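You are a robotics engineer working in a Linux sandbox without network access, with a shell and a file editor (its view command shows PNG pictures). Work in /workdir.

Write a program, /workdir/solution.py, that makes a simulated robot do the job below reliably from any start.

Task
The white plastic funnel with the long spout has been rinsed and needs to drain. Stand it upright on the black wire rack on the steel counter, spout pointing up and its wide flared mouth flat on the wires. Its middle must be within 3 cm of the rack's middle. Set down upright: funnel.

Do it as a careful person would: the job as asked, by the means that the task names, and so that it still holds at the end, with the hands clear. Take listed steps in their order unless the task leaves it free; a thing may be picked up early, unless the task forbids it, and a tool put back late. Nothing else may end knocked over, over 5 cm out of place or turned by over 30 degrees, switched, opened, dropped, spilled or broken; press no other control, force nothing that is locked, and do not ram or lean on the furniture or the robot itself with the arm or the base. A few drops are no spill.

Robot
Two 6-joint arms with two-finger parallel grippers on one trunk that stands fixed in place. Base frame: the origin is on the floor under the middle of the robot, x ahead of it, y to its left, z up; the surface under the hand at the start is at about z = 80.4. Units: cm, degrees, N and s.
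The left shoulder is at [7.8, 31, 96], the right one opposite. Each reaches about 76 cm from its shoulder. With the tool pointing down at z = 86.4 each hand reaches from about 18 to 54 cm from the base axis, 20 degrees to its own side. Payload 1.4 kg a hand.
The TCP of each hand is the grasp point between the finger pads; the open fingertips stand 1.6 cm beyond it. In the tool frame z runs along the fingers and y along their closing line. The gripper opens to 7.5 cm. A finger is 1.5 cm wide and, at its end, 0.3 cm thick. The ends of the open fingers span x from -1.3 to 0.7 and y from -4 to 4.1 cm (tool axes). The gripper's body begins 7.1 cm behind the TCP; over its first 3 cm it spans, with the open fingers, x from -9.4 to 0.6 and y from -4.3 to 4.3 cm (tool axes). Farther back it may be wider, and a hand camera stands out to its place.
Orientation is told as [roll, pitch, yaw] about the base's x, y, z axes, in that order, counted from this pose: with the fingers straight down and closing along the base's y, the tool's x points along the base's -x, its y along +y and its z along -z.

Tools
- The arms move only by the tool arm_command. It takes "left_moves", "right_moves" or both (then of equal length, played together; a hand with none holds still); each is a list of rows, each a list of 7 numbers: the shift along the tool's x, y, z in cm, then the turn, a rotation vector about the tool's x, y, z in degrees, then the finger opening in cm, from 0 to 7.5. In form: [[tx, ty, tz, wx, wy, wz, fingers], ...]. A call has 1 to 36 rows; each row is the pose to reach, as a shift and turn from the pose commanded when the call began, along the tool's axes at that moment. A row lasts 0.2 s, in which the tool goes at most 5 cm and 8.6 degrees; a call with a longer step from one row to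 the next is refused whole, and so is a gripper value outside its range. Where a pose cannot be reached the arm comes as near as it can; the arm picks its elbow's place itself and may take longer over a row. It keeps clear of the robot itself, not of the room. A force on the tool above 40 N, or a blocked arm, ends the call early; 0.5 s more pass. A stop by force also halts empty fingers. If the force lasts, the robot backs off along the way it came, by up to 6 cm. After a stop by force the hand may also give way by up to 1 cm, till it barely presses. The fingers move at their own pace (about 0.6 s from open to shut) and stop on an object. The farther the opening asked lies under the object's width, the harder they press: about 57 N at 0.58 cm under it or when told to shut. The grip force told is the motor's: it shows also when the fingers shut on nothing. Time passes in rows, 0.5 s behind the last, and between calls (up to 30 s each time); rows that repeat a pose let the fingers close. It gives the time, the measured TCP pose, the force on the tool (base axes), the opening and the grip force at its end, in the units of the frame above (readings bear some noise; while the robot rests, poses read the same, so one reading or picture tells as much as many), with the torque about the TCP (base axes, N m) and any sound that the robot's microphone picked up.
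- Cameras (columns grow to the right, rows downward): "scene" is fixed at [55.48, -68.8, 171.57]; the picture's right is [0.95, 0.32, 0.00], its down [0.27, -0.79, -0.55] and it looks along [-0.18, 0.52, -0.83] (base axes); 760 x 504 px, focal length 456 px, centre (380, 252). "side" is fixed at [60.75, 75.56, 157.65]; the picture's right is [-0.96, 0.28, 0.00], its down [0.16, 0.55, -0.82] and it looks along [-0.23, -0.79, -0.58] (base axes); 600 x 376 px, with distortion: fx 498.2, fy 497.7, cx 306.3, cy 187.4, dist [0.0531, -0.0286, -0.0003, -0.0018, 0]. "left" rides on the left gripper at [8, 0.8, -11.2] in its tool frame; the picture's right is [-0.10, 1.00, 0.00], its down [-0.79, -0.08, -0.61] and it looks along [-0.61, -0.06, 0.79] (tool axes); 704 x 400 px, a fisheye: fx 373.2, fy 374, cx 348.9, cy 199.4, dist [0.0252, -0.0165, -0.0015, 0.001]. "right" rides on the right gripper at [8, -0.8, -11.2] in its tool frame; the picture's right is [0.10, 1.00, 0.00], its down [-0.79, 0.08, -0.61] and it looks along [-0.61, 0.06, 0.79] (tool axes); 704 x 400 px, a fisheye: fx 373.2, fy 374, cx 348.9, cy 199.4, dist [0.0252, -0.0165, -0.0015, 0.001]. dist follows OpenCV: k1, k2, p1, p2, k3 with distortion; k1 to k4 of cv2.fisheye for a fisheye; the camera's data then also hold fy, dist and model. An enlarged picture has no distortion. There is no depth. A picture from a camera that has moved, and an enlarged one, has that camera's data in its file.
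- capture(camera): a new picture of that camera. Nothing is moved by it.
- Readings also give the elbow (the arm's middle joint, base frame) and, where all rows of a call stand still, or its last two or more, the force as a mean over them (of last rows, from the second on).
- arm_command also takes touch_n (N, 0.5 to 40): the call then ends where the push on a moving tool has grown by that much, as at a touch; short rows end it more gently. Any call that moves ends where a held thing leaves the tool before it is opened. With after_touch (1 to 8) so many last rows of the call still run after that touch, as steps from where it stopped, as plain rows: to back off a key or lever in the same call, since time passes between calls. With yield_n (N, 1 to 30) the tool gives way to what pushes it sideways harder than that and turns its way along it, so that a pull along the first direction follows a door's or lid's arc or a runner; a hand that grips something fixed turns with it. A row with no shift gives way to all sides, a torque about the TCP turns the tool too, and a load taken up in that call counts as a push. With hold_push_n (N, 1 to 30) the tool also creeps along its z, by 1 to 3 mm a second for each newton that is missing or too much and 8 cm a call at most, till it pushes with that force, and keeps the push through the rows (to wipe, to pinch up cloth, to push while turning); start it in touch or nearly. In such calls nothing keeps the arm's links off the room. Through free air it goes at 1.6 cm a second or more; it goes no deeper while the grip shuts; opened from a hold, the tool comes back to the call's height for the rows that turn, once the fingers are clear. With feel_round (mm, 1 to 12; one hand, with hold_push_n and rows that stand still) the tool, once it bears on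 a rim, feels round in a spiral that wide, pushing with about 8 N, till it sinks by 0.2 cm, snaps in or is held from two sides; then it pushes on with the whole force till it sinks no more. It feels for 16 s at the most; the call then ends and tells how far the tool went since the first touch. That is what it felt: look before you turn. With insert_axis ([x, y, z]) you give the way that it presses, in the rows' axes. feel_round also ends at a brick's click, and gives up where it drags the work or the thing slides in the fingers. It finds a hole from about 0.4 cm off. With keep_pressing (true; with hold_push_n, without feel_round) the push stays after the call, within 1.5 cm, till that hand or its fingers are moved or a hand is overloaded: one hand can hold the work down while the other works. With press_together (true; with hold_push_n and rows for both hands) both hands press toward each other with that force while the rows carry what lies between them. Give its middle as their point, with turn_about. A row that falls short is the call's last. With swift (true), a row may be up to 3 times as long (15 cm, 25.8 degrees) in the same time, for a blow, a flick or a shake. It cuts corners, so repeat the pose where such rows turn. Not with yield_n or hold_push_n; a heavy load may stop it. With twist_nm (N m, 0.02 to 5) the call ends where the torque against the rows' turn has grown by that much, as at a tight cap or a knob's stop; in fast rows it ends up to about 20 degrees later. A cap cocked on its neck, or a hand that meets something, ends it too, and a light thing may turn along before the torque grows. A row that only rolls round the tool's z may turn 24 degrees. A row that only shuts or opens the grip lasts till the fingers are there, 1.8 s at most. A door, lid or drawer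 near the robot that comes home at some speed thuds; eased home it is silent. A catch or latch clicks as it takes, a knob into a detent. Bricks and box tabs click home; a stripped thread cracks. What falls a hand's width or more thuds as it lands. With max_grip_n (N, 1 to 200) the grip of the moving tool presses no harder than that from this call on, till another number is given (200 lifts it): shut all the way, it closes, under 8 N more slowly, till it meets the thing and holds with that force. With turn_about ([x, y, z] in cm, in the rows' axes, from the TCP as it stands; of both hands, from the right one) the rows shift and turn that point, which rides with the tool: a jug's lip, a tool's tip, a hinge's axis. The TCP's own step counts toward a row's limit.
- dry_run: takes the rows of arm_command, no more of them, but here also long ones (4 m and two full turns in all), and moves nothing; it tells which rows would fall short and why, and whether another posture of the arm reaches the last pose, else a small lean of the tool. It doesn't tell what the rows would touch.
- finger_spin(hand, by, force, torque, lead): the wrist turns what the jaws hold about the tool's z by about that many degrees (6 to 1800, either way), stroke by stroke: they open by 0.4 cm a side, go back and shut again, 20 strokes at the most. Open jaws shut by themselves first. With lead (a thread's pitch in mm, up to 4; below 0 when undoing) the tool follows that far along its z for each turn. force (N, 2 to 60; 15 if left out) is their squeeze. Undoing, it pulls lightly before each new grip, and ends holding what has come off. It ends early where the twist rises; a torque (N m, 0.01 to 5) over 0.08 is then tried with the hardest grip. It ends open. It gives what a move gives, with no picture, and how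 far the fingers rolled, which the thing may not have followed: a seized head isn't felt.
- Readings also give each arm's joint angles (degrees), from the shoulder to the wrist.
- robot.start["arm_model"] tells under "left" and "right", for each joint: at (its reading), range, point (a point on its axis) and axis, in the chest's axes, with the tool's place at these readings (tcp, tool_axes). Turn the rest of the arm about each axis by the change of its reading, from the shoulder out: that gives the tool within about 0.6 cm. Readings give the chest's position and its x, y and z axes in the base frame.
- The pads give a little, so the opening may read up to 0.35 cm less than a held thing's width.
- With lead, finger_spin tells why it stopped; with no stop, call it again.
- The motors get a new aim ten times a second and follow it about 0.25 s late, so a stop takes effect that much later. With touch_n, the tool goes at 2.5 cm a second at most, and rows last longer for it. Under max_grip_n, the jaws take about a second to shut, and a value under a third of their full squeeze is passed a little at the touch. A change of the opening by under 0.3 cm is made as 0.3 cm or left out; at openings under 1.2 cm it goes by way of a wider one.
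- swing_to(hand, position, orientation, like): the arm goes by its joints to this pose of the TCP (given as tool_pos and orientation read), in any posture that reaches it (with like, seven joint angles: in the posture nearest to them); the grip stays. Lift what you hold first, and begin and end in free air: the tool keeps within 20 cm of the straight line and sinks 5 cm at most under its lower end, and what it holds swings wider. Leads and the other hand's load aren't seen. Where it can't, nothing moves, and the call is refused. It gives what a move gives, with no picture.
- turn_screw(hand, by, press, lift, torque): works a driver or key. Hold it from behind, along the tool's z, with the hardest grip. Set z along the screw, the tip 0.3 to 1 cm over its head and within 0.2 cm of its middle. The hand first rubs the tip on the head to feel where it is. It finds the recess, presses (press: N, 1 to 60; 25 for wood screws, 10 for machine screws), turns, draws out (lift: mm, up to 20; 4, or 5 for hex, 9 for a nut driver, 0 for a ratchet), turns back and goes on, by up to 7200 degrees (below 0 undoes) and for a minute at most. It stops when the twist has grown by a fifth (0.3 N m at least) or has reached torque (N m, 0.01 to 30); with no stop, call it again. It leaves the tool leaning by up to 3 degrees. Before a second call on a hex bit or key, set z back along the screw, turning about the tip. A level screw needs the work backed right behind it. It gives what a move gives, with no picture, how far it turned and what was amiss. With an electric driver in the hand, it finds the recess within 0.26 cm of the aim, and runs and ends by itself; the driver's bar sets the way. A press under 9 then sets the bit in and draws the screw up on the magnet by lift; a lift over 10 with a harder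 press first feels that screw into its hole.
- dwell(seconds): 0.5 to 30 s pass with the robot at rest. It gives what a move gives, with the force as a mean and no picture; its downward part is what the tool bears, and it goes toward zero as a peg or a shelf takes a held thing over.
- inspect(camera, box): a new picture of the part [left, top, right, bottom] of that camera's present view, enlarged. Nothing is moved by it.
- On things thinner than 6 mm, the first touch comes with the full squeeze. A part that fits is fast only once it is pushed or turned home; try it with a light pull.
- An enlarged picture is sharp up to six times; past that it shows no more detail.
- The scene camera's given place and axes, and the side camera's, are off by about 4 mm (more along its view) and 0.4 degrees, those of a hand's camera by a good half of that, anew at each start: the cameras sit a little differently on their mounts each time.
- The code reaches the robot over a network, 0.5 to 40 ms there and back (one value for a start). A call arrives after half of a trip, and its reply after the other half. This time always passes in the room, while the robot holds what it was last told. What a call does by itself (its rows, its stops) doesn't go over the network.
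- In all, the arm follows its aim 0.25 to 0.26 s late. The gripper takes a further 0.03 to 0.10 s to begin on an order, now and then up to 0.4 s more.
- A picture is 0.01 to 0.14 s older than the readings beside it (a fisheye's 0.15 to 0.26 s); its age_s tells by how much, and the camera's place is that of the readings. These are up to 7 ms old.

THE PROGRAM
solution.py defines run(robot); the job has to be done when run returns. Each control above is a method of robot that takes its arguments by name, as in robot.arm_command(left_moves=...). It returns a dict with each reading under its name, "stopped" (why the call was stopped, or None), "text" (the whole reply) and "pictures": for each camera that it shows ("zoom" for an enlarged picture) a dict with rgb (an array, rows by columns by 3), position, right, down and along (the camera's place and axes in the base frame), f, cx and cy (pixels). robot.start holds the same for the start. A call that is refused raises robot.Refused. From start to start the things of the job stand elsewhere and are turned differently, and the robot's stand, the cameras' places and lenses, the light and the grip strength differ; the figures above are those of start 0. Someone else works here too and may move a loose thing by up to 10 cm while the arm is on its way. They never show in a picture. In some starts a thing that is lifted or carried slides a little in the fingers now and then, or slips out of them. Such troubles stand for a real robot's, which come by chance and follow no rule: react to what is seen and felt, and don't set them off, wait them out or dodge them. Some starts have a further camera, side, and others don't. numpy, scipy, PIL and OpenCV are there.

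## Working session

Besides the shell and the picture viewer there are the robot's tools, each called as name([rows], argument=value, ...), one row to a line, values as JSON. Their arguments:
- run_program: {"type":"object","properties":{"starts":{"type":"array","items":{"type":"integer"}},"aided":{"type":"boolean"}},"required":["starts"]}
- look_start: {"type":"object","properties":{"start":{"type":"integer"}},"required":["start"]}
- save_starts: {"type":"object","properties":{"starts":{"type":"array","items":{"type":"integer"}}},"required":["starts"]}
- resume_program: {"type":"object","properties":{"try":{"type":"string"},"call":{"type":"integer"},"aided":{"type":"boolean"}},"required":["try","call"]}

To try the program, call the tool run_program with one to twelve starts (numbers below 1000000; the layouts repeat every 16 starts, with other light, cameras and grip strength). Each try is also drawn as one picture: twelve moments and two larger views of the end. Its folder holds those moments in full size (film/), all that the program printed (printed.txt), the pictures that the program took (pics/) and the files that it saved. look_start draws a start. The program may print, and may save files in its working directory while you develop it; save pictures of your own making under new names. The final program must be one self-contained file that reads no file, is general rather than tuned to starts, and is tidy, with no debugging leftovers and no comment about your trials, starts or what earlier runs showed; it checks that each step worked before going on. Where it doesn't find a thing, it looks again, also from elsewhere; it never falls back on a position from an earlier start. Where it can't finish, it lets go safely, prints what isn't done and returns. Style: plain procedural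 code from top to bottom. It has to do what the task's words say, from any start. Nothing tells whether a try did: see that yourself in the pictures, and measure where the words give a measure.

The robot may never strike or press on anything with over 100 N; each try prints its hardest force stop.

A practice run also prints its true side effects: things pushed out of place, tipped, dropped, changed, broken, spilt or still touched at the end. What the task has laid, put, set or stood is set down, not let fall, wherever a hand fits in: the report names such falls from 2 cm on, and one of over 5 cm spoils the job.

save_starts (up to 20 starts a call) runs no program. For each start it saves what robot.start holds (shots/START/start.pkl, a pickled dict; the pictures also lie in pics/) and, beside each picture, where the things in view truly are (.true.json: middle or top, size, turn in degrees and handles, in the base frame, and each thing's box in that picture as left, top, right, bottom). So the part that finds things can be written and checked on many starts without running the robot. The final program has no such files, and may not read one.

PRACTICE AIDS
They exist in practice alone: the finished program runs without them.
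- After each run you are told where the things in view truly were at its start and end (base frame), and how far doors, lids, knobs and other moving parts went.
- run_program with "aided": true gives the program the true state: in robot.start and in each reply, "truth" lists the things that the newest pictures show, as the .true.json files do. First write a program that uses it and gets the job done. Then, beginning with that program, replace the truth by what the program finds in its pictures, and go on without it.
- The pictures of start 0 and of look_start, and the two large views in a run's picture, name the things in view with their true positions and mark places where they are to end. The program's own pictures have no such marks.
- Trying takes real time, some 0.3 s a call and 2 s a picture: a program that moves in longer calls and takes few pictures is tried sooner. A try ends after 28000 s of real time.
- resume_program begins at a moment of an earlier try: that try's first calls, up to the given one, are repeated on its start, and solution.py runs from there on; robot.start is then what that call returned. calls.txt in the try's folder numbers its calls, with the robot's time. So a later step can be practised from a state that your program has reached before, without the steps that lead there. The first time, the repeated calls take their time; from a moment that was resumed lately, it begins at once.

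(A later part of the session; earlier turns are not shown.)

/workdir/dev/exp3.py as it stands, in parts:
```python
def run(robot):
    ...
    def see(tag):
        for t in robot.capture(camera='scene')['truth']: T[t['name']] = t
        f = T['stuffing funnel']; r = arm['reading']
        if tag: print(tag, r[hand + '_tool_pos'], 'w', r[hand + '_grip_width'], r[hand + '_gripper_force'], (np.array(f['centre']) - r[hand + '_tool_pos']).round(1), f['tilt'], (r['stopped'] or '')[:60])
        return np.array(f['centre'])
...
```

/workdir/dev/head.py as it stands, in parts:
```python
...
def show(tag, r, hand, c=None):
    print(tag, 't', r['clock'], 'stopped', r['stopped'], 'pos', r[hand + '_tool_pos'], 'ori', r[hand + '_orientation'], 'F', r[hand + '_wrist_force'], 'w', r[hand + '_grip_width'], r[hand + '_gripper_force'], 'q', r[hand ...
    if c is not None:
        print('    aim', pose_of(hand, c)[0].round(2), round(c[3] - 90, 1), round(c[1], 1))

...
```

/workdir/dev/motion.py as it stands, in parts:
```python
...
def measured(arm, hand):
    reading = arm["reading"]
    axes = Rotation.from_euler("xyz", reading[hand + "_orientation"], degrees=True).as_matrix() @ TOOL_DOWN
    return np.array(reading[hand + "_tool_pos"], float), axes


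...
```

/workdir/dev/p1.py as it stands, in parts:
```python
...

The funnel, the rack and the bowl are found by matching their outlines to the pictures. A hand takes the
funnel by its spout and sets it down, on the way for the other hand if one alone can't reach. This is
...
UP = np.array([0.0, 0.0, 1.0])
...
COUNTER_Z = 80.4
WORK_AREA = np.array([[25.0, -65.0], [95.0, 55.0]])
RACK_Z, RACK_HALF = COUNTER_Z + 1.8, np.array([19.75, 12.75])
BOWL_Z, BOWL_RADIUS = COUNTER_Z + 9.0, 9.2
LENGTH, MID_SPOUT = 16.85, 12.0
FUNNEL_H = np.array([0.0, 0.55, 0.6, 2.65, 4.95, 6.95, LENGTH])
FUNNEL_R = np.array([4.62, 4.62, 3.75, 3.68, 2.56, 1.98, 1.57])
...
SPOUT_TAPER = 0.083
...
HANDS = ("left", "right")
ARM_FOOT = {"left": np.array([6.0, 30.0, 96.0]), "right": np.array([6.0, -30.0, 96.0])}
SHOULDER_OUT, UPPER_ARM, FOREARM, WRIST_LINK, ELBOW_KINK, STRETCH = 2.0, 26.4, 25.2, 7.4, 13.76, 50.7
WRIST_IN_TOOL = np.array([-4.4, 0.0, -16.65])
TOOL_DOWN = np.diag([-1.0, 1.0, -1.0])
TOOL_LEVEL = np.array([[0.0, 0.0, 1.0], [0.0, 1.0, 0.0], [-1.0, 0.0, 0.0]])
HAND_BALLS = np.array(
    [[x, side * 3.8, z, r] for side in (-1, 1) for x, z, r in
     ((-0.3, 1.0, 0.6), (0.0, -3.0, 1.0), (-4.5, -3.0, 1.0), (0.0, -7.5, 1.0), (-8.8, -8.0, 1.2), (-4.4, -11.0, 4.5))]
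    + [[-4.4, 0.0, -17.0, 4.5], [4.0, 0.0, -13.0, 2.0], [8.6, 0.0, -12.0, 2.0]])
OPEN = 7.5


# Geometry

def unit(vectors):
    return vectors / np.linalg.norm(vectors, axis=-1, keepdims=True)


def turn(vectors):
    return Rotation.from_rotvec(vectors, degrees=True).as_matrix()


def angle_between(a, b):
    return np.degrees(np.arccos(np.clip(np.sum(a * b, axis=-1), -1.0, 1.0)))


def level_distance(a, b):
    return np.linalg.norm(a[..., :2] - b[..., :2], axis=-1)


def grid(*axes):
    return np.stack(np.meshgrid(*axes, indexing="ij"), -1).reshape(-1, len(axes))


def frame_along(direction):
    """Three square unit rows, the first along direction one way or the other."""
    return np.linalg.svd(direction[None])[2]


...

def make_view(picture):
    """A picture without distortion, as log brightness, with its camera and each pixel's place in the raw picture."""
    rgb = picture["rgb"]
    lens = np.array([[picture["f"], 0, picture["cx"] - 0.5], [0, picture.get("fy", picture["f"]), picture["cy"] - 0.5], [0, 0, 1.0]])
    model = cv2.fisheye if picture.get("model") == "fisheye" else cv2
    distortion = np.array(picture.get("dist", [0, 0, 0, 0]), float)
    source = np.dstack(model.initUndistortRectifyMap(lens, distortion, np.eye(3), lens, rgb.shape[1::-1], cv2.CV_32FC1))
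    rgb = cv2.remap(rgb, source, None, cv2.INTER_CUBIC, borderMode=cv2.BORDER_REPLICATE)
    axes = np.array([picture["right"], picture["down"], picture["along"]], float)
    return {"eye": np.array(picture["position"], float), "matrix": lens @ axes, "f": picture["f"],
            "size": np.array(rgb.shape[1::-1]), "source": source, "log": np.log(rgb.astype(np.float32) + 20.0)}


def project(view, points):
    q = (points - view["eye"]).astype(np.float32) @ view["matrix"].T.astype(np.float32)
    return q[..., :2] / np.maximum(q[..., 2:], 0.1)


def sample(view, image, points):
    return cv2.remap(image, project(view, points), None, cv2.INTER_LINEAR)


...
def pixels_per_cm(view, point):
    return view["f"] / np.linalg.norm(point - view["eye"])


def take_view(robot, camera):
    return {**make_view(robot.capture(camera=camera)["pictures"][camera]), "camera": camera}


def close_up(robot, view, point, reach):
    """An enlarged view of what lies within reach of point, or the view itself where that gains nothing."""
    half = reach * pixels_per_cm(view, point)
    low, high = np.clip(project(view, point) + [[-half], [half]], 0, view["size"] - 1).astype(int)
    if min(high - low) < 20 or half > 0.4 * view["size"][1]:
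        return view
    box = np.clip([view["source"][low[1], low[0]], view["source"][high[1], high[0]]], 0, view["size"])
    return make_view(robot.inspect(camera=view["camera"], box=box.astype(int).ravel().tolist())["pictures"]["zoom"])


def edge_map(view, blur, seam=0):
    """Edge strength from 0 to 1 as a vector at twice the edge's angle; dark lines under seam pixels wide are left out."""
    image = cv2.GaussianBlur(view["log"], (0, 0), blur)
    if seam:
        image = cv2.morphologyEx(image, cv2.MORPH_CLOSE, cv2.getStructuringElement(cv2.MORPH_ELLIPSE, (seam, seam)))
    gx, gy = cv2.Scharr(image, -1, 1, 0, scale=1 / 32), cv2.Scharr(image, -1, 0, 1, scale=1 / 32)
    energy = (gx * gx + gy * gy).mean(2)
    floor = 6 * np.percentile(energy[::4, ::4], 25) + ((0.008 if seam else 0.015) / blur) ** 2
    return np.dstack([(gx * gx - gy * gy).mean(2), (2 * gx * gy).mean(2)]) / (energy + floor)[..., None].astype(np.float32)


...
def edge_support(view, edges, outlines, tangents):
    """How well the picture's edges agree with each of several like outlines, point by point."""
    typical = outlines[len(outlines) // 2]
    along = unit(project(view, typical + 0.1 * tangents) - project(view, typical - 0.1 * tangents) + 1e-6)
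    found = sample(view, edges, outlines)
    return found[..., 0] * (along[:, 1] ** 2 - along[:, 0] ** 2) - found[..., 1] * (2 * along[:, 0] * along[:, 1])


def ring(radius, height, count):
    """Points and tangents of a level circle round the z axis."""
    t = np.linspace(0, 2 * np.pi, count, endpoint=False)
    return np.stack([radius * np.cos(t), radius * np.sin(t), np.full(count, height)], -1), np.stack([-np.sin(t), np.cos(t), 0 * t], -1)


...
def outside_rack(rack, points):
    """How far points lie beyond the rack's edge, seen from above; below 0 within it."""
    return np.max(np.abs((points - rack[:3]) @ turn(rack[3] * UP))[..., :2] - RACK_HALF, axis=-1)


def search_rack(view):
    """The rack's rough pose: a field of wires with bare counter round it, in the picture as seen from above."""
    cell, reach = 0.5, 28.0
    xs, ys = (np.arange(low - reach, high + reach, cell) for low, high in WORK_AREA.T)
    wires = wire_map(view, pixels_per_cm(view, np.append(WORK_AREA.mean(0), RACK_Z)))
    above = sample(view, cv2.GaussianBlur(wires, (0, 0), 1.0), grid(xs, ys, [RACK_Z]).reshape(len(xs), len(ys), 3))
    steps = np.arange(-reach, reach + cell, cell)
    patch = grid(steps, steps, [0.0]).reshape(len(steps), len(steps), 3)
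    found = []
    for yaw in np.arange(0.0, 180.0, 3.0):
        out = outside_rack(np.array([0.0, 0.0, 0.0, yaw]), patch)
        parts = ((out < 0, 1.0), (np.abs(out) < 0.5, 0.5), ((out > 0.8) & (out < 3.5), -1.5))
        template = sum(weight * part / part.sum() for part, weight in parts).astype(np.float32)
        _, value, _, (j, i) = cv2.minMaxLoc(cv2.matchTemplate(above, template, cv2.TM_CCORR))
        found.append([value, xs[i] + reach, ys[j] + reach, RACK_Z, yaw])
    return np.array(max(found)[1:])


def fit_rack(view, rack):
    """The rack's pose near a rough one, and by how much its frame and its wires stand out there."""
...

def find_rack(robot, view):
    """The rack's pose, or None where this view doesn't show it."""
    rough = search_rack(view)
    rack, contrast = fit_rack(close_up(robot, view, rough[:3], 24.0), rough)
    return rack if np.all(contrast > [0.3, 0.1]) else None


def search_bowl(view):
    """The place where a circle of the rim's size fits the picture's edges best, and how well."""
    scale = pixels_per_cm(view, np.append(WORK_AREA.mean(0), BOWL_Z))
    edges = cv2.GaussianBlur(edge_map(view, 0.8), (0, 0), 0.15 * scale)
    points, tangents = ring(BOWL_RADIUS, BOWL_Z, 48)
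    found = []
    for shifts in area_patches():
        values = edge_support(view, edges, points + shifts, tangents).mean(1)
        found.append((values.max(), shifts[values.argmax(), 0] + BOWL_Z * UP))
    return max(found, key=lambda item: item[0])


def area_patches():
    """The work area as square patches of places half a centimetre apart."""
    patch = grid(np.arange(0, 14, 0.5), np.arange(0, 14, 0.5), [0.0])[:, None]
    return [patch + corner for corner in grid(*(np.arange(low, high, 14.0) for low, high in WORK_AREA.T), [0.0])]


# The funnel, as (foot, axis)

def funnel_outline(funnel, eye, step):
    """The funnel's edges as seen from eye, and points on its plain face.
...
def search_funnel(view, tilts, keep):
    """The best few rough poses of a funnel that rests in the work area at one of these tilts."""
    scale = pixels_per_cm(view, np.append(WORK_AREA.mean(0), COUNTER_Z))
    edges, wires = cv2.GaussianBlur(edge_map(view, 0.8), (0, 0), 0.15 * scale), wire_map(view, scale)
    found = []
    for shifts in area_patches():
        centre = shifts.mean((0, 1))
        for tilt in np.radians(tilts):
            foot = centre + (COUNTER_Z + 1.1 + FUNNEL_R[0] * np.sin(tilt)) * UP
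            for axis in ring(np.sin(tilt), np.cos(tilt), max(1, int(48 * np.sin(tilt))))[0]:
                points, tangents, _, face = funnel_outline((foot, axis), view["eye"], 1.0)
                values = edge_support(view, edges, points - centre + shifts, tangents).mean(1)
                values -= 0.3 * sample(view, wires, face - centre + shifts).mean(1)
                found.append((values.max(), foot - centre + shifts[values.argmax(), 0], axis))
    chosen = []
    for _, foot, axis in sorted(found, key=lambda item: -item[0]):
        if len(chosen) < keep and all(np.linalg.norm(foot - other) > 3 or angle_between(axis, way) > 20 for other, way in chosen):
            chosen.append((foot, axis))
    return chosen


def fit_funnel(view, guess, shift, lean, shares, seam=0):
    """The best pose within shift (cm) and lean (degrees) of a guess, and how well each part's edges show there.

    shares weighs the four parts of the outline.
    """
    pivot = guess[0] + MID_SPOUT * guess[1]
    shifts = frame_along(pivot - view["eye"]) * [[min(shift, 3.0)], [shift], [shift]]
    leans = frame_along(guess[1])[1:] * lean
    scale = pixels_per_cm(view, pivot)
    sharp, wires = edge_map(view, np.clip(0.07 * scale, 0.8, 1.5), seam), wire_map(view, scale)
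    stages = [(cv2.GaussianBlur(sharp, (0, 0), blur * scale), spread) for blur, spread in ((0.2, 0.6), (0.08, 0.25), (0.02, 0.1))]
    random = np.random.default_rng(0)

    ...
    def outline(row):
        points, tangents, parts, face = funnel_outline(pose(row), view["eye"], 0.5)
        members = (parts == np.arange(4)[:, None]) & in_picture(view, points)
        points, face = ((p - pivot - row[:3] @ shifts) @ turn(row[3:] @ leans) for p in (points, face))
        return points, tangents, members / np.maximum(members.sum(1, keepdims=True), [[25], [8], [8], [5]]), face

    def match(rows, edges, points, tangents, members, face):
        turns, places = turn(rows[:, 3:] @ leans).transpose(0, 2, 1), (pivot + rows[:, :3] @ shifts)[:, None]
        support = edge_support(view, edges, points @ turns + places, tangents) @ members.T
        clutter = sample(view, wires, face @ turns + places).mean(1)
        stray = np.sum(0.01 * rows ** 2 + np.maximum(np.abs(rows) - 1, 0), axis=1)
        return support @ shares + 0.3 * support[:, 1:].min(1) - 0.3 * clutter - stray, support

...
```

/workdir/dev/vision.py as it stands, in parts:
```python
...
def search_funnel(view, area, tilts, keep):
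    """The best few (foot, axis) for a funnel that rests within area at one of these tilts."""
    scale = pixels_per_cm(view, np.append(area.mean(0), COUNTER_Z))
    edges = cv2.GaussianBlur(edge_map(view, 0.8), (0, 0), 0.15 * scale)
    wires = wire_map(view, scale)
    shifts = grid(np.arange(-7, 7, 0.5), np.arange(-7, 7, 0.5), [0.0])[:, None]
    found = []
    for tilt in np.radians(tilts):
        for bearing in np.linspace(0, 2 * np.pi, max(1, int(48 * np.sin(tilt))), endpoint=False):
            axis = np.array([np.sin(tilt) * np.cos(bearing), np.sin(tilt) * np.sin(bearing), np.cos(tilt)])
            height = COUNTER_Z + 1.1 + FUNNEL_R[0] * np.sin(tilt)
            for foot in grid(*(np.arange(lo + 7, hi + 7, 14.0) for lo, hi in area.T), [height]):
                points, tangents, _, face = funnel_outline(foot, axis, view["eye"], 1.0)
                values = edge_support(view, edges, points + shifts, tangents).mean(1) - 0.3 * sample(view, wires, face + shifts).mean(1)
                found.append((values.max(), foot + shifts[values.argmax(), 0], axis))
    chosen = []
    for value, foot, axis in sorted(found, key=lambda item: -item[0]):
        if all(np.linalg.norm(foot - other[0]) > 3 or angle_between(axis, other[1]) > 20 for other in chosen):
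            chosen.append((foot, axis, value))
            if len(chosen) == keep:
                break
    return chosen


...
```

View /workdir/dev/z.png

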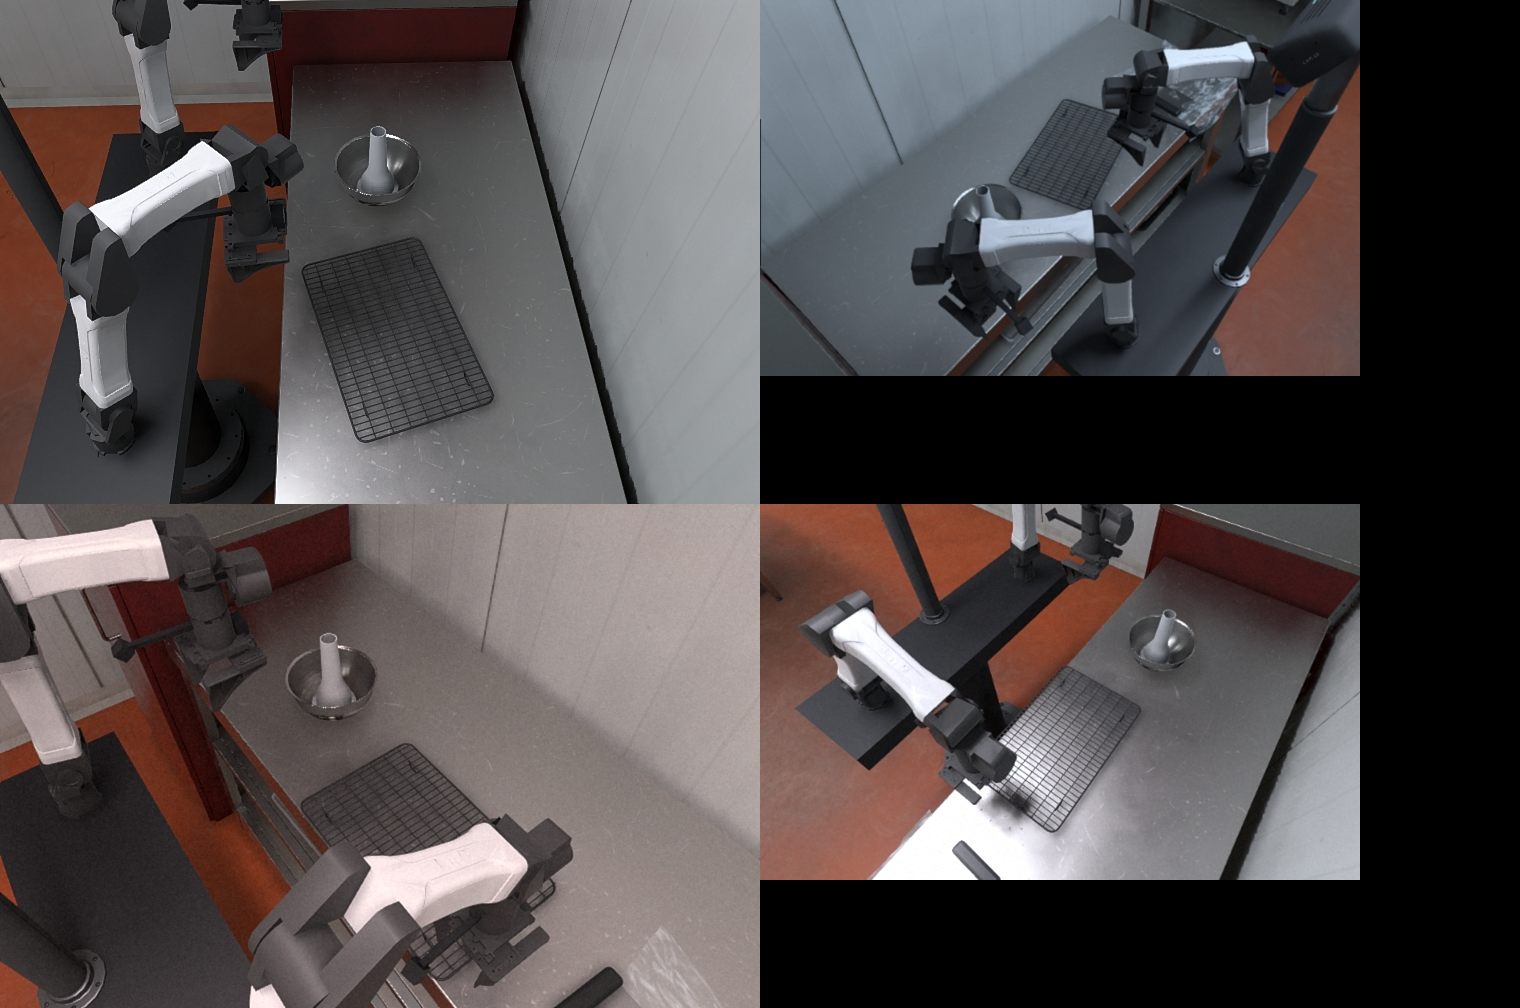

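```bash
cd /workdir; python - <<'E'
import pickle,numpy as np
def ray(p,u,v): return p['along']+p['right']*(u-p['cx'])/p['f']+p['down']*(v-p['cy'])/p['f']
p=pickle.load(open('shots/2/start.pkl','rb'))['pictures']['scene'];e=p['position']
r=ray(p,400,64);b=e+r*(80.4-e[2])/r[2];print('cabinet foot',b)
r=ray(p,400,10);t=e+r*(b[1]-e[1])/r[1];print('top',t)
r=ray(p,268,15);t=e+r*(b[1]-e[1])/r[1];print('front top',t)
r=ray(p,513,61);print('back corner',e+r*(80.4-e[2])/r[2])
E
python - <<'E'
import re
s=open('/workdir/dev/p1.py').read()

# no raw-pixel map: close-ups use the ideal camera
a=s.index('def make_view'); b=s.index('def project')
s=s[:a]+'''def make_view(picture):
    """A picture without distortion, as log brightness, with its camera."""
    rgb = picture["rgb"]
    lens = np.array([[picture["f"], 0, picture["cx"] - 0.5], [0, picture.get("fy", picture["f"]), picture["cy"] - 0.5], [0, 0, 1.0]])
    if "dist" in picture:
        model = cv2.fisheye if picture["model"] == "fisheye" else cv2
        maps = model.initUndistortRectifyMap(lens, np.array(picture["dist"], float), np.eye(3), lens, rgb.shape[1::-1], cv2.CV_32FC1)
        rgb = cv2.remap(rgb, *maps, cv2.INTER_CUBIC, borderMode=cv2.BORDER_REPLICATE)
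    axes = np.array([picture["right"], picture["down"], picture["along"]], float)
    return {"eye": np.array(picture["position"], float), "matrix": lens @ axes, "f": picture["f"],
            "size": np.array(rgb.shape[1::-1]), "log": np.log(rgb.astype(np.float32) + 20.0)}


'''+s[b:]
a=s.index('def close_up'); b=s.index('def edge_map')
s=s[:a]+'''def close_up(robot, view, point, reach):
    """A fixed camera's enlarged view of what lies within reach of point; a hand's camera is near enough as it is."""
    box = np.clip(project(view, point) + reach * pixels_per_cm(view, point) * np.array([[-1], [1]]), 0, view["size"]).astype(int)
    if view["camera"] in HANDS or min(box[1] - box[0]) < 30:
        return view
    return make_view(robot.inspect(camera=view["camera"], box=box.ravel().tolist())["pictures"]["zoom"])


'''+s[b:]
a=s.index('def find_rack'); b=s.index('# The funnel, as')
s=s[:a]+'''def find_rack(robot, view):
    """The rack's pose, or None where this view doesn't show it."""
    rough = search_rack(view)
    rack, contrast = fit_rack(close_up(robot, view, rough[:3], 24.0), rough)
    return rack if np.all(contrast > [0.3, 0.1]) else None


def find_bowl(view, near):
    """Where the bowl's rim shows within 12 cm of near; taken to be at near where it doesn't show."""
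    near = np.append(near[:2], BOWL_Z)
    edges = cv2.GaussianBlur(edge_map(view, 0.8), (0, 0), 0.15 * pixels_per_cm(view, near))
    points, tangents = ring(BOWL_RADIUS, 0.0, 48)
    places = near + grid(np.arange(-12, 12.1, 0.5), np.arange(-12, 12.1, 0.5), [0.0])
    values = edge_support(view, edges, points + places[:, None], tangents).mean(1)
    return places[values.argmax()] if values.max() > 0.33 else near


'''+s[b:]
a=s.index('    found = []\n    for shifts in area_patches():\n        centre'); b=s.index('    chosen = []')
s=s[:a]+'''    shifts = grid(np.arange(-7, 7, 0.5), np.arange(-7, 7, 0.5), [0.0])[:, None]
    found = []
    for tilt in np.radians(tilts):
        height = COUNTER_Z + 1.1 + FUNNEL_R[0] * np.sin(tilt)
        for foot in grid(*(np.arange(low + 7, high + 7, 14.0) for low, high in WORK_AREA.T), [height]):
            for axis in ring(np.sin(tilt), np.cos(tilt), max(1, int(48 * np.sin(tilt))))[0]:
                points, tangents, _, face = funnel_outline((foot, axis), view["eye"], 1.0)
                values = edge_support(view, edges, points + shifts, tangents).mean(1) - 0.3 * sample(view, wires, face + shifts).mean(1)
                found.append((values.max(), foot + shifts[values.argmax(), 0], axis))
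'''+s[b:]
s=s.replace('''    """The best pose within shift (cm) and lean (degrees) of a guess, and how well each part's edges show there.

    shares weighs the four parts of the outline.
    """''','''    """The best pose within shift (cm) and lean (degrees) of a guess, and the support that it has there.

    The support tells how well the edges show: of the bell, each side of the spout, the tip, and the
    weakest of the last three. shares weighs these five.
    """''')
s=s.replace('''        clutter = sample(view, wires, face @ turns + places).mean(1)
''','''        support = np.column_stack([support, support[:, 1:].min(1)])
        clutter = sample(view, wires, face @ turns + places).mean(1)
''').replace("support @ shares + 0.3 * support[:, 1:].min(1) - 0.3","support @ shares - 0.3")
s+='''

def find_funnel(robot, view):
    """The funnel's pose, standing, leaning or lying, or None where this view doesn't show it."""
    shares = np.array([0.3, 0.15, 0.15, 0.25, 0.15])
    fits = []
    for tilts, keep, enough in (([0], 2, 0.75), ([15, 30, 45, 60, 80, 100], 6, 0.55)):
        for foot, axis in search_funnel(view, tilts, keep):
            funnel, support = fit_funnel(close_up(robot, view, foot + 8 * axis, 12.0), (foot, axis), 2.0, 14.0, shares)
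            fits.append((support @ shares, funnel))
        value, funnel = max(fits, key=lambda fit: fit[0])
        if value > enough:
            return funnel
    return None
'''
s=s.replace('''OPEN = 7.5
''','''OPEN = 7.5

# The work. A grip is the height on the funnel and the angle by which the fingers point toward its mouth.
GRIPS = np.array([[height, angle] for height in (10.5, 12.0, 13.5) for angle in (4, 10, 16, 22, *range(30, 180, 10))
                  if (LENGTH - height) * np.sin(np.radians(angle)) < 5.0])
GRIP_COST = ((GRIPS[:, 1] - 22) / 60) ** 2 + 0.2 * (GRIPS[:, 0] - 10.5)
GRIP_DEPTH, STANDOFF, HOVER = 0.4, 9.0, 3.5
ASIDE = {"left": 80.0, "right": -80.0}
LOOKOUTS = [("left", -10.0), ("right", 10.0), ("left", -40.0), ("right", 40.0), ("right", -15.0), ("left", 15.0)]
MIDDLE_TOLERANCE, ATTEMPTS = 2.2, 10
''').replace('13.76, 50.7','13.76, 51.2').replace("[[-4.4, 0.0, -17.0, 4.5]","[[-4.4, 0.0, -17.0, 5.5]")
open('/workdir/dev/p1.py','w').write(s)
E
cat > dev/p2.py <<'E'


# The arms. A tool pose is (place, axes as columns). The same pose in the arm's own terms is a wrist row:
# the wrist's bearing, radius and height from the arm's foot, then the tool's dip, swing and roll.

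def wrist_of(hand, pose):
    pos, axes = pose
    offset = pos + axes @ WRIST_IN_TOOL - ARM_FOOT[hand]
    outward = unit(offset * [1, 1, 0])
    local = np.stack([outward, np.cross(UP, outward), np.broadcast_to(UP, outward.shape)], -2) @ axes @ TOOL_LEVEL.T
    bearing, dip, swing, roll = np.degrees([
        np.arctan2(outward[..., 1], outward[..., 0]), np.arctan2(-local[..., 2, 0], local[..., 0, 0]),
        np.arcsin(np.clip(local[..., 1, 0], -1, 1)), np.arctan2(-local[..., 1, 2], local[..., 1, 1])])
    return np.stack([bearing, np.sum(offset * outward, -1), offset[..., 2], dip, swing, roll], -1)


def pose_of(hand, wrists):
    bearings = turn(wrists[..., :1] * UP)
    axes = bearings @ Rotation.from_euler("YZX", wrists[..., 3:], degrees=True).as_matrix() @ TOOL_LEVEL
    return ARM_FOOT[hand] + bearings[..., 0] * wrists[..., 1:2] + UP * wrists[..., 2:3] - axes @ WRIST_IN_TOOL, axes


def forearm_end(wrists):
    """How far out from the shoulder and how far above it the forearm ends."""
    dip = np.radians(wrists[..., 3])
    return wrists[..., 1] - SHOULDER_OUT - WRIST_LINK * np.cos(dip), wrists[..., 2] + WRIST_LINK * np.sin(dip)


def strain(wrists):
    """A cost that grows toward the arm's limits and is infinite beyond them."""
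    out, up = forearm_end(wrists)
    span = np.hypot(out, up)
    slope = np.degrees(np.arctan2(up, out) - np.arccos(np.clip((FOREARM ** 2 + span ** 2 - UPPER_ARM ** 2) / (2 * FOREARM * span), -1, 1)))
    loads = ((span, 44.0, STRETCH - 0.6), (span, 16.0, 10.0), (out, 12.0, 4.0), (np.abs(wrists[..., 3] + slope - ELBOW_KINK), 65.0, 85.0),
             (np.abs(wrists[..., 4]), 0.0, 75.0), (np.abs(wrists[..., 5]), 0.0, 112.0))
    shares = np.maximum([(value - easy) / (limit - easy) for value, easy, limit in loads], 0)
    return np.where(shares.max(0) > 1, np.inf, 3 * np.sum(shares ** 2, axis=0))


def backed_off(pose, distance):
    return pose[0] - distance * pose[1][..., 2], pose[1]


def ball_centres(pose, balls):
    return pose[0][..., None, :] + balls[:, :3] @ np.swapaxes(pose[1], -1, -2)


def tucked(bearing):
    """The wrist row of a hand that is drawn in and held high."""
    return np.array([bearing, 23.0, 29.0, 70.0, 0.0, 0.0])


def route(hand, start, end, balls, columns):
    """Wrist rows from over start to end, raised so that the balls clear the rack and the columns (x, y, top, radius)."""
    first, last = wrist_of(hand, start), wrist_of(hand, end)
    path = np.linspace(first, last, 2 + int(np.linalg.norm((last - first) * [1, 1, 1, 0.4, 0.4, 0.4])))
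    centres = ball_centres(pose_of(hand, path), balls)
    near = level_distance(centres[:, :, None], columns) < balls[:, 3:] + columns[:, 3] + 2.5
    floor = np.where(near, columns[:, 2] + 4.0, RACK_Z + HOVER).max(-1)
    rise = np.maximum(floor + balls[:, 3] - centres[..., 2], 0).max(1)
    path[:, 2] += uniform_filter1d(maximum_filter1d(rise, 7), 7)
    return np.vstack([path, last])


def measured(arms, hand):
    reading = arms["reading"]
    axes = Rotation.from_euler("xyz", reading[hand + "_orientation"], degrees=True).as_matrix() @ TOOL_DOWN
    return np.array(reading[hand + "_tool_pos"], float), axes


def grip_width(arms, hand):
    return arms["reading"][hand + "_grip_width"]


def follow(robot, arms, hand, path, pace):
    """Move through these wrist rows at up to pace (cm a row), gently at both ends; False if the move was stopped."""
    path = np.vstack([wrist_of(hand, arms["aim"][hand]), path])
    path = np.linspace(path[:-1], path[1:], 8, axis=1).reshape(-1, 6)
    out, up = forearm_end(path)
    path[:, 1] -= np.maximum(out - np.sqrt(np.maximum(STRETCH ** 2 - up ** 2, 0)), 0)
    steps = np.linalg.norm(np.diff(pose_of(hand, path)[0], axis=0), axis=1)
    turns = np.abs(np.diff(path[:, [0, 3, 4, 5]], axis=0)).sum(1)
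    effort = np.append(0, np.cumsum(np.maximum(steps, turns / 2))) / pace
    s = np.append(np.linspace(0, 1, int(1.5 * effort[-1]) + 2)[1:], 1.0)
    wrists = np.column_stack([np.interp(s * s * (3 - 2 * s) * effort[-1], effort, column) for column in path.T])
    for part in np.array_split(wrists, np.ceil(len(wrists) / 36)):
        (pos, axes), (aim_pos, aim_axes) = pose_of(hand, part), arms["aim"][hand]
        rows = np.column_stack([(pos - aim_pos) @ aim_axes, Rotation.from_matrix(aim_axes.T @ axes).as_rotvec(degrees=True),
                                np.full(len(part), arms["opening"][hand])])
        arms["reading"] = robot.arm_command(**{hand + "_moves": rows.tolist()})
        if arms["reading"]["stopped"]:
            arms["aim"][hand] = measured(arms, hand)
            return False
        arms["aim"][hand] = pos[-1], axes[-1]
    return True


def move_to(robot, arms, hand, pose, pace=1.2):
    return follow(robot, arms, hand, wrist_of(hand, pose), pace)


def raise_by(robot, arms, hand, height):
    pos, axes = arms["aim"][hand]
    return move_to(robot, arms, hand, (pos + height * UP, axes))


def set_fingers(robot, arms, hand, opening):
    arms["opening"][hand] = opening
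    arms["reading"] = robot.arm_command(**{hand + "_moves": [[0, 0, 0, 0, 0, 0, opening]] * 2})


def swing(robot, arms, hand, bearing):
    """Turn a hand that is drawn in to another bearing."""
    pos, axes = pose_of(hand, tucked(bearing))
    angles = Rotation.from_matrix(axes @ TOOL_DOWN).as_euler("xyz", degrees=True)
    arms["reading"] = robot.swing_to(hand=hand, position=pos.tolist(), orientation=angles.tolist(),
                                     like=list(arms["reading"][hand + "_joint angles"]))
    arms["aim"][hand] = measured(arms, hand) if arms["reading"]["stopped"] else (pos, axes)


def park(robot, arms, hand):
    """Raise the hand above all that stands on the counter, draw it in and turn it aside, out of the cameras' way."""
    start = arms["aim"][hand]
    end = pose_of(hand, tucked(wrist_of(hand, start)[0]))
    everything = np.array([[0.0, 0.0, RACK_Z + LENGTH - 1.0, np.inf]])
    follow(robot, arms, hand, route(hand, start, end, HAND_BALLS, everything), 3.5)
    swing(robot, arms, hand, ASIDE[hand])


# Planning. world holds the funnel, the rack and the bowl as last seen.

def clearance(world, pose):
    """The hand's least distance from the counter, the rack and the bowl's wall."""
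    centres, radii = ball_centres(pose, HAND_BALLS), HAND_BALLS[:, 3]
    ground = np.where(outside_rack(world["rack"], centres) < radii + 1.0, RACK_Z, COUNTER_Z)
    wall = np.hypot(level_distance(centres, world["bowl"]) - BOWL_RADIUS, np.maximum(centres[..., 2] - BOWL_Z, 0))
    return np.min(np.minimum(centres[..., 2] - ground, wall - 0.7) - radii, axis=-1)


def best_grasps(world, hand, funnel):
    """For each of GRIPS, the cost and the tool pose of taking the funnel from the side that suits this hand best."""
    foot, axis = funnel
    across = unit(np.cross(axis, (foot - ARM_FOOT[hand]) * [1, 1, 0]) + 1e-6)
    sides = ring(1.0, 0.0, 36)[0] @ np.array([np.cross(across, axis), across, axis])
    height, angle = GRIPS[:, 0, None, None], np.radians(GRIPS[:, 1, None, None])
    x, z = -np.sin(angle) * sides - np.cos(angle) * axis, np.cos(angle) * sides - np.sin(angle) * axis
    pose = foot + height * axis + GRIP_DEPTH * z, np.stack([x, np.cross(z, x), z], -1)
    room = np.min([clearance(world, backed_off(pose, part * STANDOFF)) for part in (0.0, 0.5, 1.0)], axis=0)
    cost = strain(wrist_of(hand, pose)) + 0.3 * strain(wrist_of(hand, backed_off(pose, STANDOFF)))
    cost += np.where(room < -0.2, np.inf, 0.5 * np.maximum(2.5 - room, 0) ** 2)
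    best = np.arange(len(GRIPS)), cost.argmin(1)
    return cost[best], pose[0][best], pose[1][best]


def resting_places(world):
    """Where the funnel can stand, and a cost for each place: on the rack, in the bowl or on the counter between."""
    rack, bowl = world["rack"], world["bowl"]
    on_rack = rack[:3] + np.vstack([np.zeros(3)] + [ring(radius, 0.0, 12)[0] for radius in (1.5, 4.0, 6.5, 10.0, 13.0)])
    on_rack = on_rack[outside_rack(rack, on_rack) < -6.2]
    corners = np.array([rack[:3], bowl, world["funnel"][0] + 6 * world["funnel"][1]])
    mix = grid(np.arange(9), np.arange(7)) / 8
    mix = mix[mix.sum(1) <= 1]
    between = corners[0] + mix @ (corners[1:] - corners[0])
    between = between[(outside_rack(rack, between) > 6.0) & (level_distance(between, bowl) > BOWL_RADIUS + 7.5)]
    places = np.vstack([on_rack, between * [1, 1, 0] + COUNTER_Z * UP, np.append(bowl[:2], COUNTER_Z + 1.1)])
    distance = level_distance(places, rack)
    return places, np.where(distance < MIDDLE_TOLERANCE, 1.5 * distance, 2.0 + 0.1 * distance + 3.0 * (places[:, 2] < RACK_Z - 0.1))


def rate_places(world):
    """The resting places, and by hand, place and grip the tool's axes and the cost of finishing the job from there."""
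    places, fees = resting_places(world)
    grasps = [[best_grasps(world, hand, (place, UP)) for place in places] for hand in HANDS]
    costs, axes = (np.array([[grasp[k] for grasp in row] for row in grasps]) for k in (0, 2))
    costs += GRIP_COST + fees[:, None]
    final = level_distance(places, world["rack"]) < MIDDLE_TOLERANCE
    onward = np.min(costs + costs[:, final].min(1, keepdims=True), axis=(0, 2))
    return places, axes, costs + np.where(final, 0.0, onward)[:, None]


def plan_grasp(world):
    """The hand, the grip and the tool pose with which to take the funnel, or None where no grasp leads on."""
    grasps = [best_grasps(world, hand, world["funnel"]) for hand in HANDS]
    costs = rate_places(world)[2].min(1) + [grasp[0] for grasp in grasps]
    side, grip = np.unravel_index(costs.argmin(), costs.shape)
    return (HANDS[side], grip, (grasps[side][1][grip], grasps[side][2][grip])) if np.isfinite(costs.min()) else None


def plan_place(world, hand, grip):
    """The best place for the funnel in this hand and grip, with the tool's axes there, or None."""
    places, axes, costs = rate_places(world)
    side = HANDS.index(hand)
    best = costs[side, :, grip].argmin()
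    return (places[best], axes[side, best, grip]) if np.isfinite(costs[side, best, grip]) else None


# The steps of the job

def fixed_cameras(robot):
    return [camera for camera in ("scene", "side") if camera in robot.start["pictures"]]


def levelled(rack, funnel):
    """Both as seen by one camera, less that camera's error in height."""
    error = (rack[2] - RACK_Z) * UP
    return rack - np.append(error, 0.0), funnel and (funnel[0] - error, funnel[1])


def survey(robot, arms, last):
    """Find the things with the fixed cameras, else with the hands' cameras from several places; None if that fails."""
    world = {}
    for camera, bearing in [(camera, None) for camera in fixed_cameras(robot)] + LOOKOUTS:
        if camera in HANDS:
            swing(robot, arms, camera, bearing)
        view = take_view(robot, camera)
        if camera in HANDS:
            swing(robot, arms, camera, ASIDE[camera])
        rack, funnel = find_rack(robot, view), find_funnel(robot, view)
        if rack is not None:
            rack, funnel = levelled(rack, funnel)
        seen = {} if rack is None else {"rack": rack}
        if funnel:
            seen.update(funnel=funnel, bowl=find_bowl(view, last["bowl"] if last else funnel[0]))
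        if len(seen) == 3:
            return seen
        world = {**seen, **world}
    return world if len(world) == 3 else None


def stands_on_rack(world):
    foot, axis = world["funnel"]
    return angle_between(axis, UP) < 6.0 and abs(foot[2] - RACK_Z) < 2.0 and outside_rack(world["rack"], foot) < -4.0


def pick_up(robot, arms, world, hand, grip, pose, insist):
    """Bring the fingers round the spout, steered by the hand's camera, and shut them; True if they hold it.

    Where that camera doesn't find the spout the hand stops short, unless insist is set.
    """
    funnel = foot, axis = world["funnel"]
    heights = np.array([1.0, 5.0, 9.0, 13.0, 16.0])
    radii = np.interp(heights, FUNNEL_H, FUNNEL_R)
    columns = np.column_stack([foot + heights[:, None] * axis + radii[:, None] * UP, radii])
    columns = np.vstack([columns, np.append(world["bowl"], BOWL_RADIUS)])
    standoff = backed_off(pose, STANDOFF)
    swing(robot, arms, hand, wrist_of(hand, standoff)[0])
    if not follow(robot, arms, hand, route(hand, arms["aim"][hand], standoff, HAND_BALLS, columns), 3.0):
        return False
    reach = 4.0
    for back in (4.0, 0.0):
        seen, support = fit_funnel(take_view(robot, hand), funnel, reach, 9.0, np.array([0.1, 0.2, 0.2, 0.3, 0.2]), seam=9)
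        if support[4] > 0.35:
            funnel, reach = (seen[0] + GRIPS[grip, 0] * (seen[1] - axis), axis), 2.0
        elif not insist:
            print("The spout isn't seen where it was; looking again.")
            return False
        lag = arms["aim"][hand][0] - measured(arms, hand)[0]
        if not move_to(robot, arms, hand, backed_off((pose[0] + funnel[0] - foot + lag, pose[1]), back)):
            return False
    set_fingers(robot, arms, hand, 0.0)
    return 2.6 < grip_width(arms, hand) < 4.3


def as_held(arms, hand, funnel):
    """The funnel's foot and axis in the axes of the tool as it is aimed, and the grip's width just then."""
    pos, axes = arms["aim"][hand]
    return {"foot": (funnel[0] - pos) @ axes, "axis": funnel[1] @ axes, "width": grip_width(arms, hand)}


def held_foot(arms, hand, held):
    """The foot in tool axes now: the spout tapers, so a narrower grip tells how far it has slid."""
    return held["foot"] - max(held["width"] - grip_width(arms, hand) - 0.03, 0.0) / SPOUT_TAPER * held["axis"]


def holds(arms, hand):
    return grip_width(arms, hand) > 2.0


def carry(robot, arms, world, hand, held, place, axes):
    """Lift the funnel clear and bring it upright over place, in short stretches and higher where it slides."""
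    axes = Rotation.align_vectors([UP], [axes @ held["axis"]])[0].as_matrix() @ axes
    foot = held_foot(arms, hand, held)
    flange = foot + ring(FUNNEL_R[0], 0.0, 12)[0] @ np.roll(frame_along(held["axis"]), -1, axis=0)
    balls = np.vstack([HAND_BALLS, np.column_stack([flange, np.zeros(12)]), np.append(foot + LENGTH * held["axis"], FUNNEL_R[-1])])
    end = place + HOVER * UP - axes @ foot, axes
    path = route(hand, arms["aim"][hand], end, balls, np.append(world["bowl"], BOWL_RADIUS)[None])
    for stretch in [path[:1]] + np.array_split(path[1:], np.ceil(len(path) / 20)):
        slid = np.linalg.norm(held_foot(arms, hand, held) - foot)
        if not (follow(robot, arms, hand, stretch + [0, 0, slid, 0, 0, 0], 2.2) and holds(arms, hand)):
            return False
    return True


def look_at_held(robot, arms, world, hand, held):
    """Bring the rack's place in world up to date and return the held funnel as the same camera sees it, or None."""
    pos, axes = arms["aim"][hand]
    guess = pos + axes @ held_foot(arms, hand, held), axes @ held["axis"]
    for camera in fixed_cameras(robot):
        view = take_view(robot, camera)
        rack = find_rack(robot, view)
        if rack is not None:
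            near = close_up(robot, view, guess[0] + 6 * guess[1], 13.0)
            funnel, support = fit_funnel(near, guess, 4.0, 14.0, np.array([0.8, 0.05, 0.05, 0.1, 0.0]))
            world["rack"], funnel = levelled(rack, funnel)
            if support[0] > 0.65:
                return funnel
    return None


def bring_over_rack(robot, arms, world, hand, grip):
    """Carry the funnel over its place and correct that by the pictures; False if it has left the fingers."""
    held, target = as_held(arms, hand, world["funnel"]), plan_place(world, hand, grip)
    for _ in range(4):
        if not carry(robot, arms, world, hand, held, *target):
            if not holds(arms, hand):
                return False
            raise_by(robot, arms, hand, 2.0)
            continue
        funnel = look_at_held(robot, arms, world, hand, held)
        last_place, target = target[0], plan_place(world, hand, grip) or target
        if funnel:
            held = as_held(arms, hand, funnel)
        foot, axis = funnel or (last_place, UP)
        if level_distance(foot, target[0]) < 0.8 and angle_between(axis, UP) < 6.0:
            break
    return holds(arms, hand)


def set_down(robot, arms, hand):
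    """Lower the funnel in small steps until the hand sinks no more, then take the pressure off."""
    heights = []
    for step in [HOVER - 1.5] + [0.8] * 16:
        if not raise_by(robot, arms, hand, -step):
            return
        heights.append(measured(arms, hand)[0][2])
        if len(heights) > 2 and heights[-3] - heights[-1] < 0.3 and heights[-1] > arms["aim"][hand][0][2] + 0.6:
            break
    raise_by(robot, arms, hand, 0.8)


def let_go(robot, arms, hand):
    set_fingers(robot, arms, hand, OPEN)
    move_to(robot, arms, hand, backed_off(arms["aim"][hand], STANDOFF), 1.5)
    park(robot, arms, hand)


def stand_funnel_on_rack(robot, arms):
    """Do the job; returns None when it is seen to be done, else what stood in the way."""
    for hand in HANDS:
        park(robot, arms, hand)
    world, missed = survey(robot, arms, None), None
    for _ in range(ATTEMPTS):
        if world is None:
            return "the funnel or the rack can't be found"
        if stands_on_rack(world) and level_distance(world["funnel"][0], world["rack"]) < MIDDLE_TOLERANCE:
            return None
        grasp = plan_grasp(world)
        if grasp is None:
            return "neither hand can take the funnel to the rack's middle"
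        hand, grip, pose = grasp
        unmoved = missed is not None and np.linalg.norm(missed - world["funnel"][0]) < 1.5
        missed = None
        if not pick_up(robot, arms, world, hand, grip, pose, insist=unmoved):
            missed = world["funnel"][0]
        elif bring_over_rack(robot, arms, world, hand, grip):
            set_down(robot, arms, hand)
        else:
            print("The funnel has slipped out of the fingers; looking for it.")
        let_go(robot, arms, hand)
        world = survey(robot, arms, world)
    done = world and stands_on_rack(world) and level_distance(world["funnel"][0], world["rack"]) < 2.8
    return None if done else f"{ATTEMPTS} attempts didn't bring it there"


def run(robot):
    arms = {"reading": robot.start, "opening": dict.fromkeys(HANDS, OPEN)}
    arms["aim"] = {hand: measured(arms, hand) for hand in HANDS}
    try:
        trouble = stand_funnel_on_rack(robot, arms)
    except robot.Refused as refusal:
        trouble = f"the robot refused a call ({refusal})"
        for hand in HANDS:
            if arms["opening"][hand] < OPEN:
                set_down(robot, arms, hand)
                let_go(robot, arms, hand)
    if trouble:
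        print(f"Not done: the funnel isn't seen standing in the middle of the rack, as {trouble}.")
    else:
        print("Done: the funnel stands on its mouth in the middle of the rack.")
E
cat dev/p1.py dev/p2.py > dev/clean.py; wc dev/clean.py
cat > dev/t6.py <<'E'
import sys,json,pickle,time
sys.path.insert(0,'dev')
from clean import *
np.set_printoptions(precision=1,suppress=True,linewidth=200)
def world_of(i):
    T={t['name']:t for c in ('scene','side') for t in json.load(open(f'shots/{i}/pics/000_{c}.true.json'))['things']}
    F=np.array(T['stuffing funnel']['centre'])-[0,0,8.5];K=T['cooling rack']
    return {'funnel':(F,UP),'rack':np.array([*K['centre'][:2],RACK_Z,K['yaw']]),'bowl':np.array([*F[:2],BOWL_Z])}
if __name__=='__main__':
  for i in range(16):
    w=world_of(i);t=time.time();s=f"{i} F{w['funnel'][0][:2]} K{w['rack'][[0,1,3]]}"
    for leg in range(3):
        g=plan_grasp(w)
        if g is None: s+=' NONE';break
        hand,grip,pose=g;place,axes=plan_place(w,hand,grip)
        wr=wrist_of(hand,(place+GRIPS[grip,0]*UP+.4*axes[:,2],axes))
        s+=f" | {hand} {GRIPS[grip]} span {np.hypot(*forearm_end(wrist_of(hand,pose))):.0f}>{np.hypot(*forearm_end(wr)):.1f} sw {wrist_of(hand,pose)[4]:.0f} off {level_distance(place,w['rack']):.1f} z{place[2]:.0f}"
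        w['funnel']=(place,UP)
        if level_distance(place,w['rack'])<2.2: break
    print(s,round(time.time()-t,1))
  s=pickle.load(open('shots/0/start.pkl','rb'));arms={'reading':s}
  p=measured(arms,'left');w=wrist_of('left',p);print(w,pose_of('left',w)[0]-p[0],abs(pose_of('left',w)[1]-p[1]).max(),strain(w),strain(tucked(0)),pose_of('left',tucked(0))[0])
E
python dev/t6.py
```

```text
cabinet foot [58.58113812 74.43138999 80.4       ]
top [58.20957446 74.43138999 96.60856024]
front top [25.56711389 74.43138999 96.27779421]
back corner [88.86375787 74.20430128 80.4       ]
  733  4781 36718 dev/clean.py
0 F[47. 18.] K[ 46.9 -26.4  73. ] | right [10.5 30. ] span 44>24.2 sw -0 off 0.0 z82 2.5
1 F[52. 23.] K[ 42.  -19.7 -88. ] | left [10.5 30. ] span 29>42.9 sw -0 off 0.0 z82 2.5
2 F[52. 28.] K[ 53.   -8.9 -74. ] | left [10.5 30. ] span 28>42.6 sw -0 off 0.0 z82 2.4
3 F[67.  8.] K[ 66. -33.  67.] | right [10.5 16. ] span 49>37.3 sw -0 off 0.0 z82 2.3
4 F[52. 13.] K[  59.6  -26.  -105. ] | right [10.5 30. ] span 44>35.7 sw -0 off 0.0 z82 2.3
5 F[57. 23.] K[ 62.  -19.8  19. ] | right [10.5 10. ] span 49>32.8 sw -0 off 0.0 z82 2.5
6 F[67. 13.] K[ 60.4 -30.8  85. ] | right [10.5 10. ] span 50>30.3 sw -0 off 0.0 z82 2.4
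7 F[47. 23.] K[ 58.1 -18.3 137. ] | right [10.5 22. ] span 46>32.6 sw -0 off 0.0 z82 2.3
8 F[47. 13.] K[ 40.1 -19.2  97. ] | left [10.5 30. ] span 27>41.5 sw -0 off 0.0 z82 2.5
9 F[52. 28.] K[ 56.1 -10.1 150. ] | left [10.5 22. ] span 25>43.0 sw -0 off 0.0 z82 2.6
10 F[57. 28.] K[ 62.  -12.1 -52. ] | left [10.5 16. ] span 28>47.1 sw -0 off 0.0 z82 2.6
11 F[62. 13.] K[ 62.2 -25.8  98. ] | right [10.5 16. ] span 48>33.7 sw -0 off 0.0 z82 2.6
12 F[57. 18.] K[ 50.7 -25.5  96. ] | right [10.5 16. ] span 47>22.7 sw -0 off 0.0 z82 2.4
13 F[57. 28.] K[ 49.7 -10.  -90. ] | left [10.5 30. ] span 33>40.9 sw -0 off 0.0 z82 2.5
14 F[62. 13.] K[ 58.3 -31.2 128. ] | right [10.5 16. ] span 48>29.7 sw -0 off 0.0 z82 2.4
15 F[62. 28.] K[ 70.1 -13.5 165. ] | left [10.5 16. ] span 33>44.6 sw -0 off 10.0 z82 | right [10.5 16. ] span 37>43.3 sw -0 off 0.0 z82 5.1
[28.6 29.6 22.8 89.7  0.5 28.5] [ 0. -0.  0.] 4.440892098500626e-16 3.189664525262988 1.5872668864922945 [ 30.6  30.  107.8]
```

```bash
cd /workdir; cat > dev/wrap.py <<'E'


# ---- development wrapper ----
import pickle, time
np.set_printoptions(precision=2, suppress=True, linewidth=220)
LOG = open('log.txt', 'w'); TRUTH = {}; FITS = []; CLOCK = [0]
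def log(*a):
    print(f'{CLOCK[0]:6.1f}', *a, file=LOG, flush=True)
def true_funnel():
    t = TRUTH.get('stuffing funnel')
    return (np.array(t['centre']), t['tilt']) if t else (np.zeros(3), -1)
class Proxy:
    def __init__(self, robot, hide=()):
        self.robot, self.Refused, self.n = robot, robot.Refused, 0
        self.start = dict(robot.start); self.start['pictures'] = {k: v for k, v in robot.start['pictures'].items() if k not in hide}
        for t in robot.start.get('truth', []): TRUTH[t['name']] = t
    def __getattr__(self, name):
        def call(**k):
            self.n += 1
            r = getattr(self.robot, name)(**k)
            for t in r.get('truth') or []: TRUTH[t['name']] = t
            CLOCK[0] = r.get('clock', CLOCK[0])
            for p in r.get('pictures', {}).values(): p['n'] = self.n
            if r.get('stopped'): log('   STOP', self.n, name, r['stopped'][:150])
            if name == 'arm_command' and ('short' in r['text'] or 'reach' in r['text']): log('   TEXT', self.n, r['text'][:300].replace('\n', ' '))
            return r
        return call
def hook(name, after):
    inner = globals()[name]
    def outer(*a, **k):
        r = inner(*a, **k); after(r, *a, **k); return r
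    globals()[name] = outer
hook('make_view', lambda r, p: r.update(pic=p))
def _fit(r, view, guess, shift, lean, shares, seam=0):
    (foot, axis), q = r; c, tilt = true_funnel()
    log('   fit', view['pic'].get('n'), view.get('camera', 'zoom'), 'moved', foot + 12 * axis - guess[0] - 12 * guess[1], f'lean {angle_between(axis, guess[1]):.0f}', 'err', foot + 8.5 * axis - c, f'tilt {angle_between(axis, UP):.0f}/{tilt}', q, f'{q @ shares:.2f}')
    FITS.append(dict(pic=view['pic'], camera=view.get('camera', 'zoom'), guess=guess, args=(shift, lean, shares, seam), result=r, truth=(c, tilt)))
hook('fit_funnel', _fit)
def _rack(r, view, rough):
    t = TRUTH.get('cooling rack')
    log('   rack', view['pic'].get('n'), 'err', r[0][:3] - ([*t['centre'][:2], 82.2] if t else 0), r[1])
hook('fit_rack', _rack)
def _survey(w, robot, arms, last):
    if w is None: return log('SURVEY none')
    t = TRUTH.get('cooling rack'); c, tilt = true_funnel()
    log('SURVEY foot', w['funnel'][0], 'axis', w['funnel'][1], 'rack', w['rack'], 'bowl', w['bowl'][:2], f"off {level_distance(w['funnel'][0], w['rack']):.2f}", f"true {level_distance(c, np.array(t['centre'])):.2f}" if t else '')
hook('survey', _survey)
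hook('plan_grasp', lambda g, w: log('PLAN', g and (g[0], GRIPS[g[1]], wrist_of(g[0], g[2]).round(0))))
hook('plan_place', lambda g, w, hand, grip: log('   place', g and (g[0], f"off {level_distance(g[0], w['rack']):.1f}")))
def _state(tag):
    def after(r, robot, arms, *a, **k):
        hand = [h for h in a if isinstance(h, str)][0]
        p, R = measured(arms, hand); c, tilt = true_funnel()
        log(tag, r, 'at', p, 'lag', p - arms['aim'][hand][0], 'w', grip_width(arms, hand), 'true', c, tilt)
    return after
for name in ('pick_up', 'carry', 'set_down', 'let_go'): hook(name, _state(name.upper()))
def _raise(r, robot, arms, hand, h):
    c, tilt = true_funnel(); z = measured(arms, hand)[0][2]
    log(f"      step {h:.1f} z {z:.2f} lag {z - arms['aim'][hand][0][2]:.2f} foot {c[2] - 8.5:.1f} tilt {tilt}")
hook('raise_by', _raise)
hook('follow', lambda r, robot, arms, hand, path, pace: arms['opening'][hand] < 1 and pace > 2 and log('      carry', r, measured(arms, hand)[0], 'w', grip_width(arms, hand), *true_funnel()))
real_run = run
def prelude(robot):
    return Proxy(robot)
def run(robot):
    try:
        real_run(prelude(robot))
    finally:
        pickle.dump(FITS, open('fits.pkl', 'wb'))
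E
cat > dev/mk.sh <<'E'
cd /workdir; cat dev/p1.py dev/p2.py > dev/clean.py; cat dev/clean.py "$@" > solution.py; python -m py_compile solution.py
E
sh dev/mk.sh dev/wrap.py
```

```text
(no output)
```

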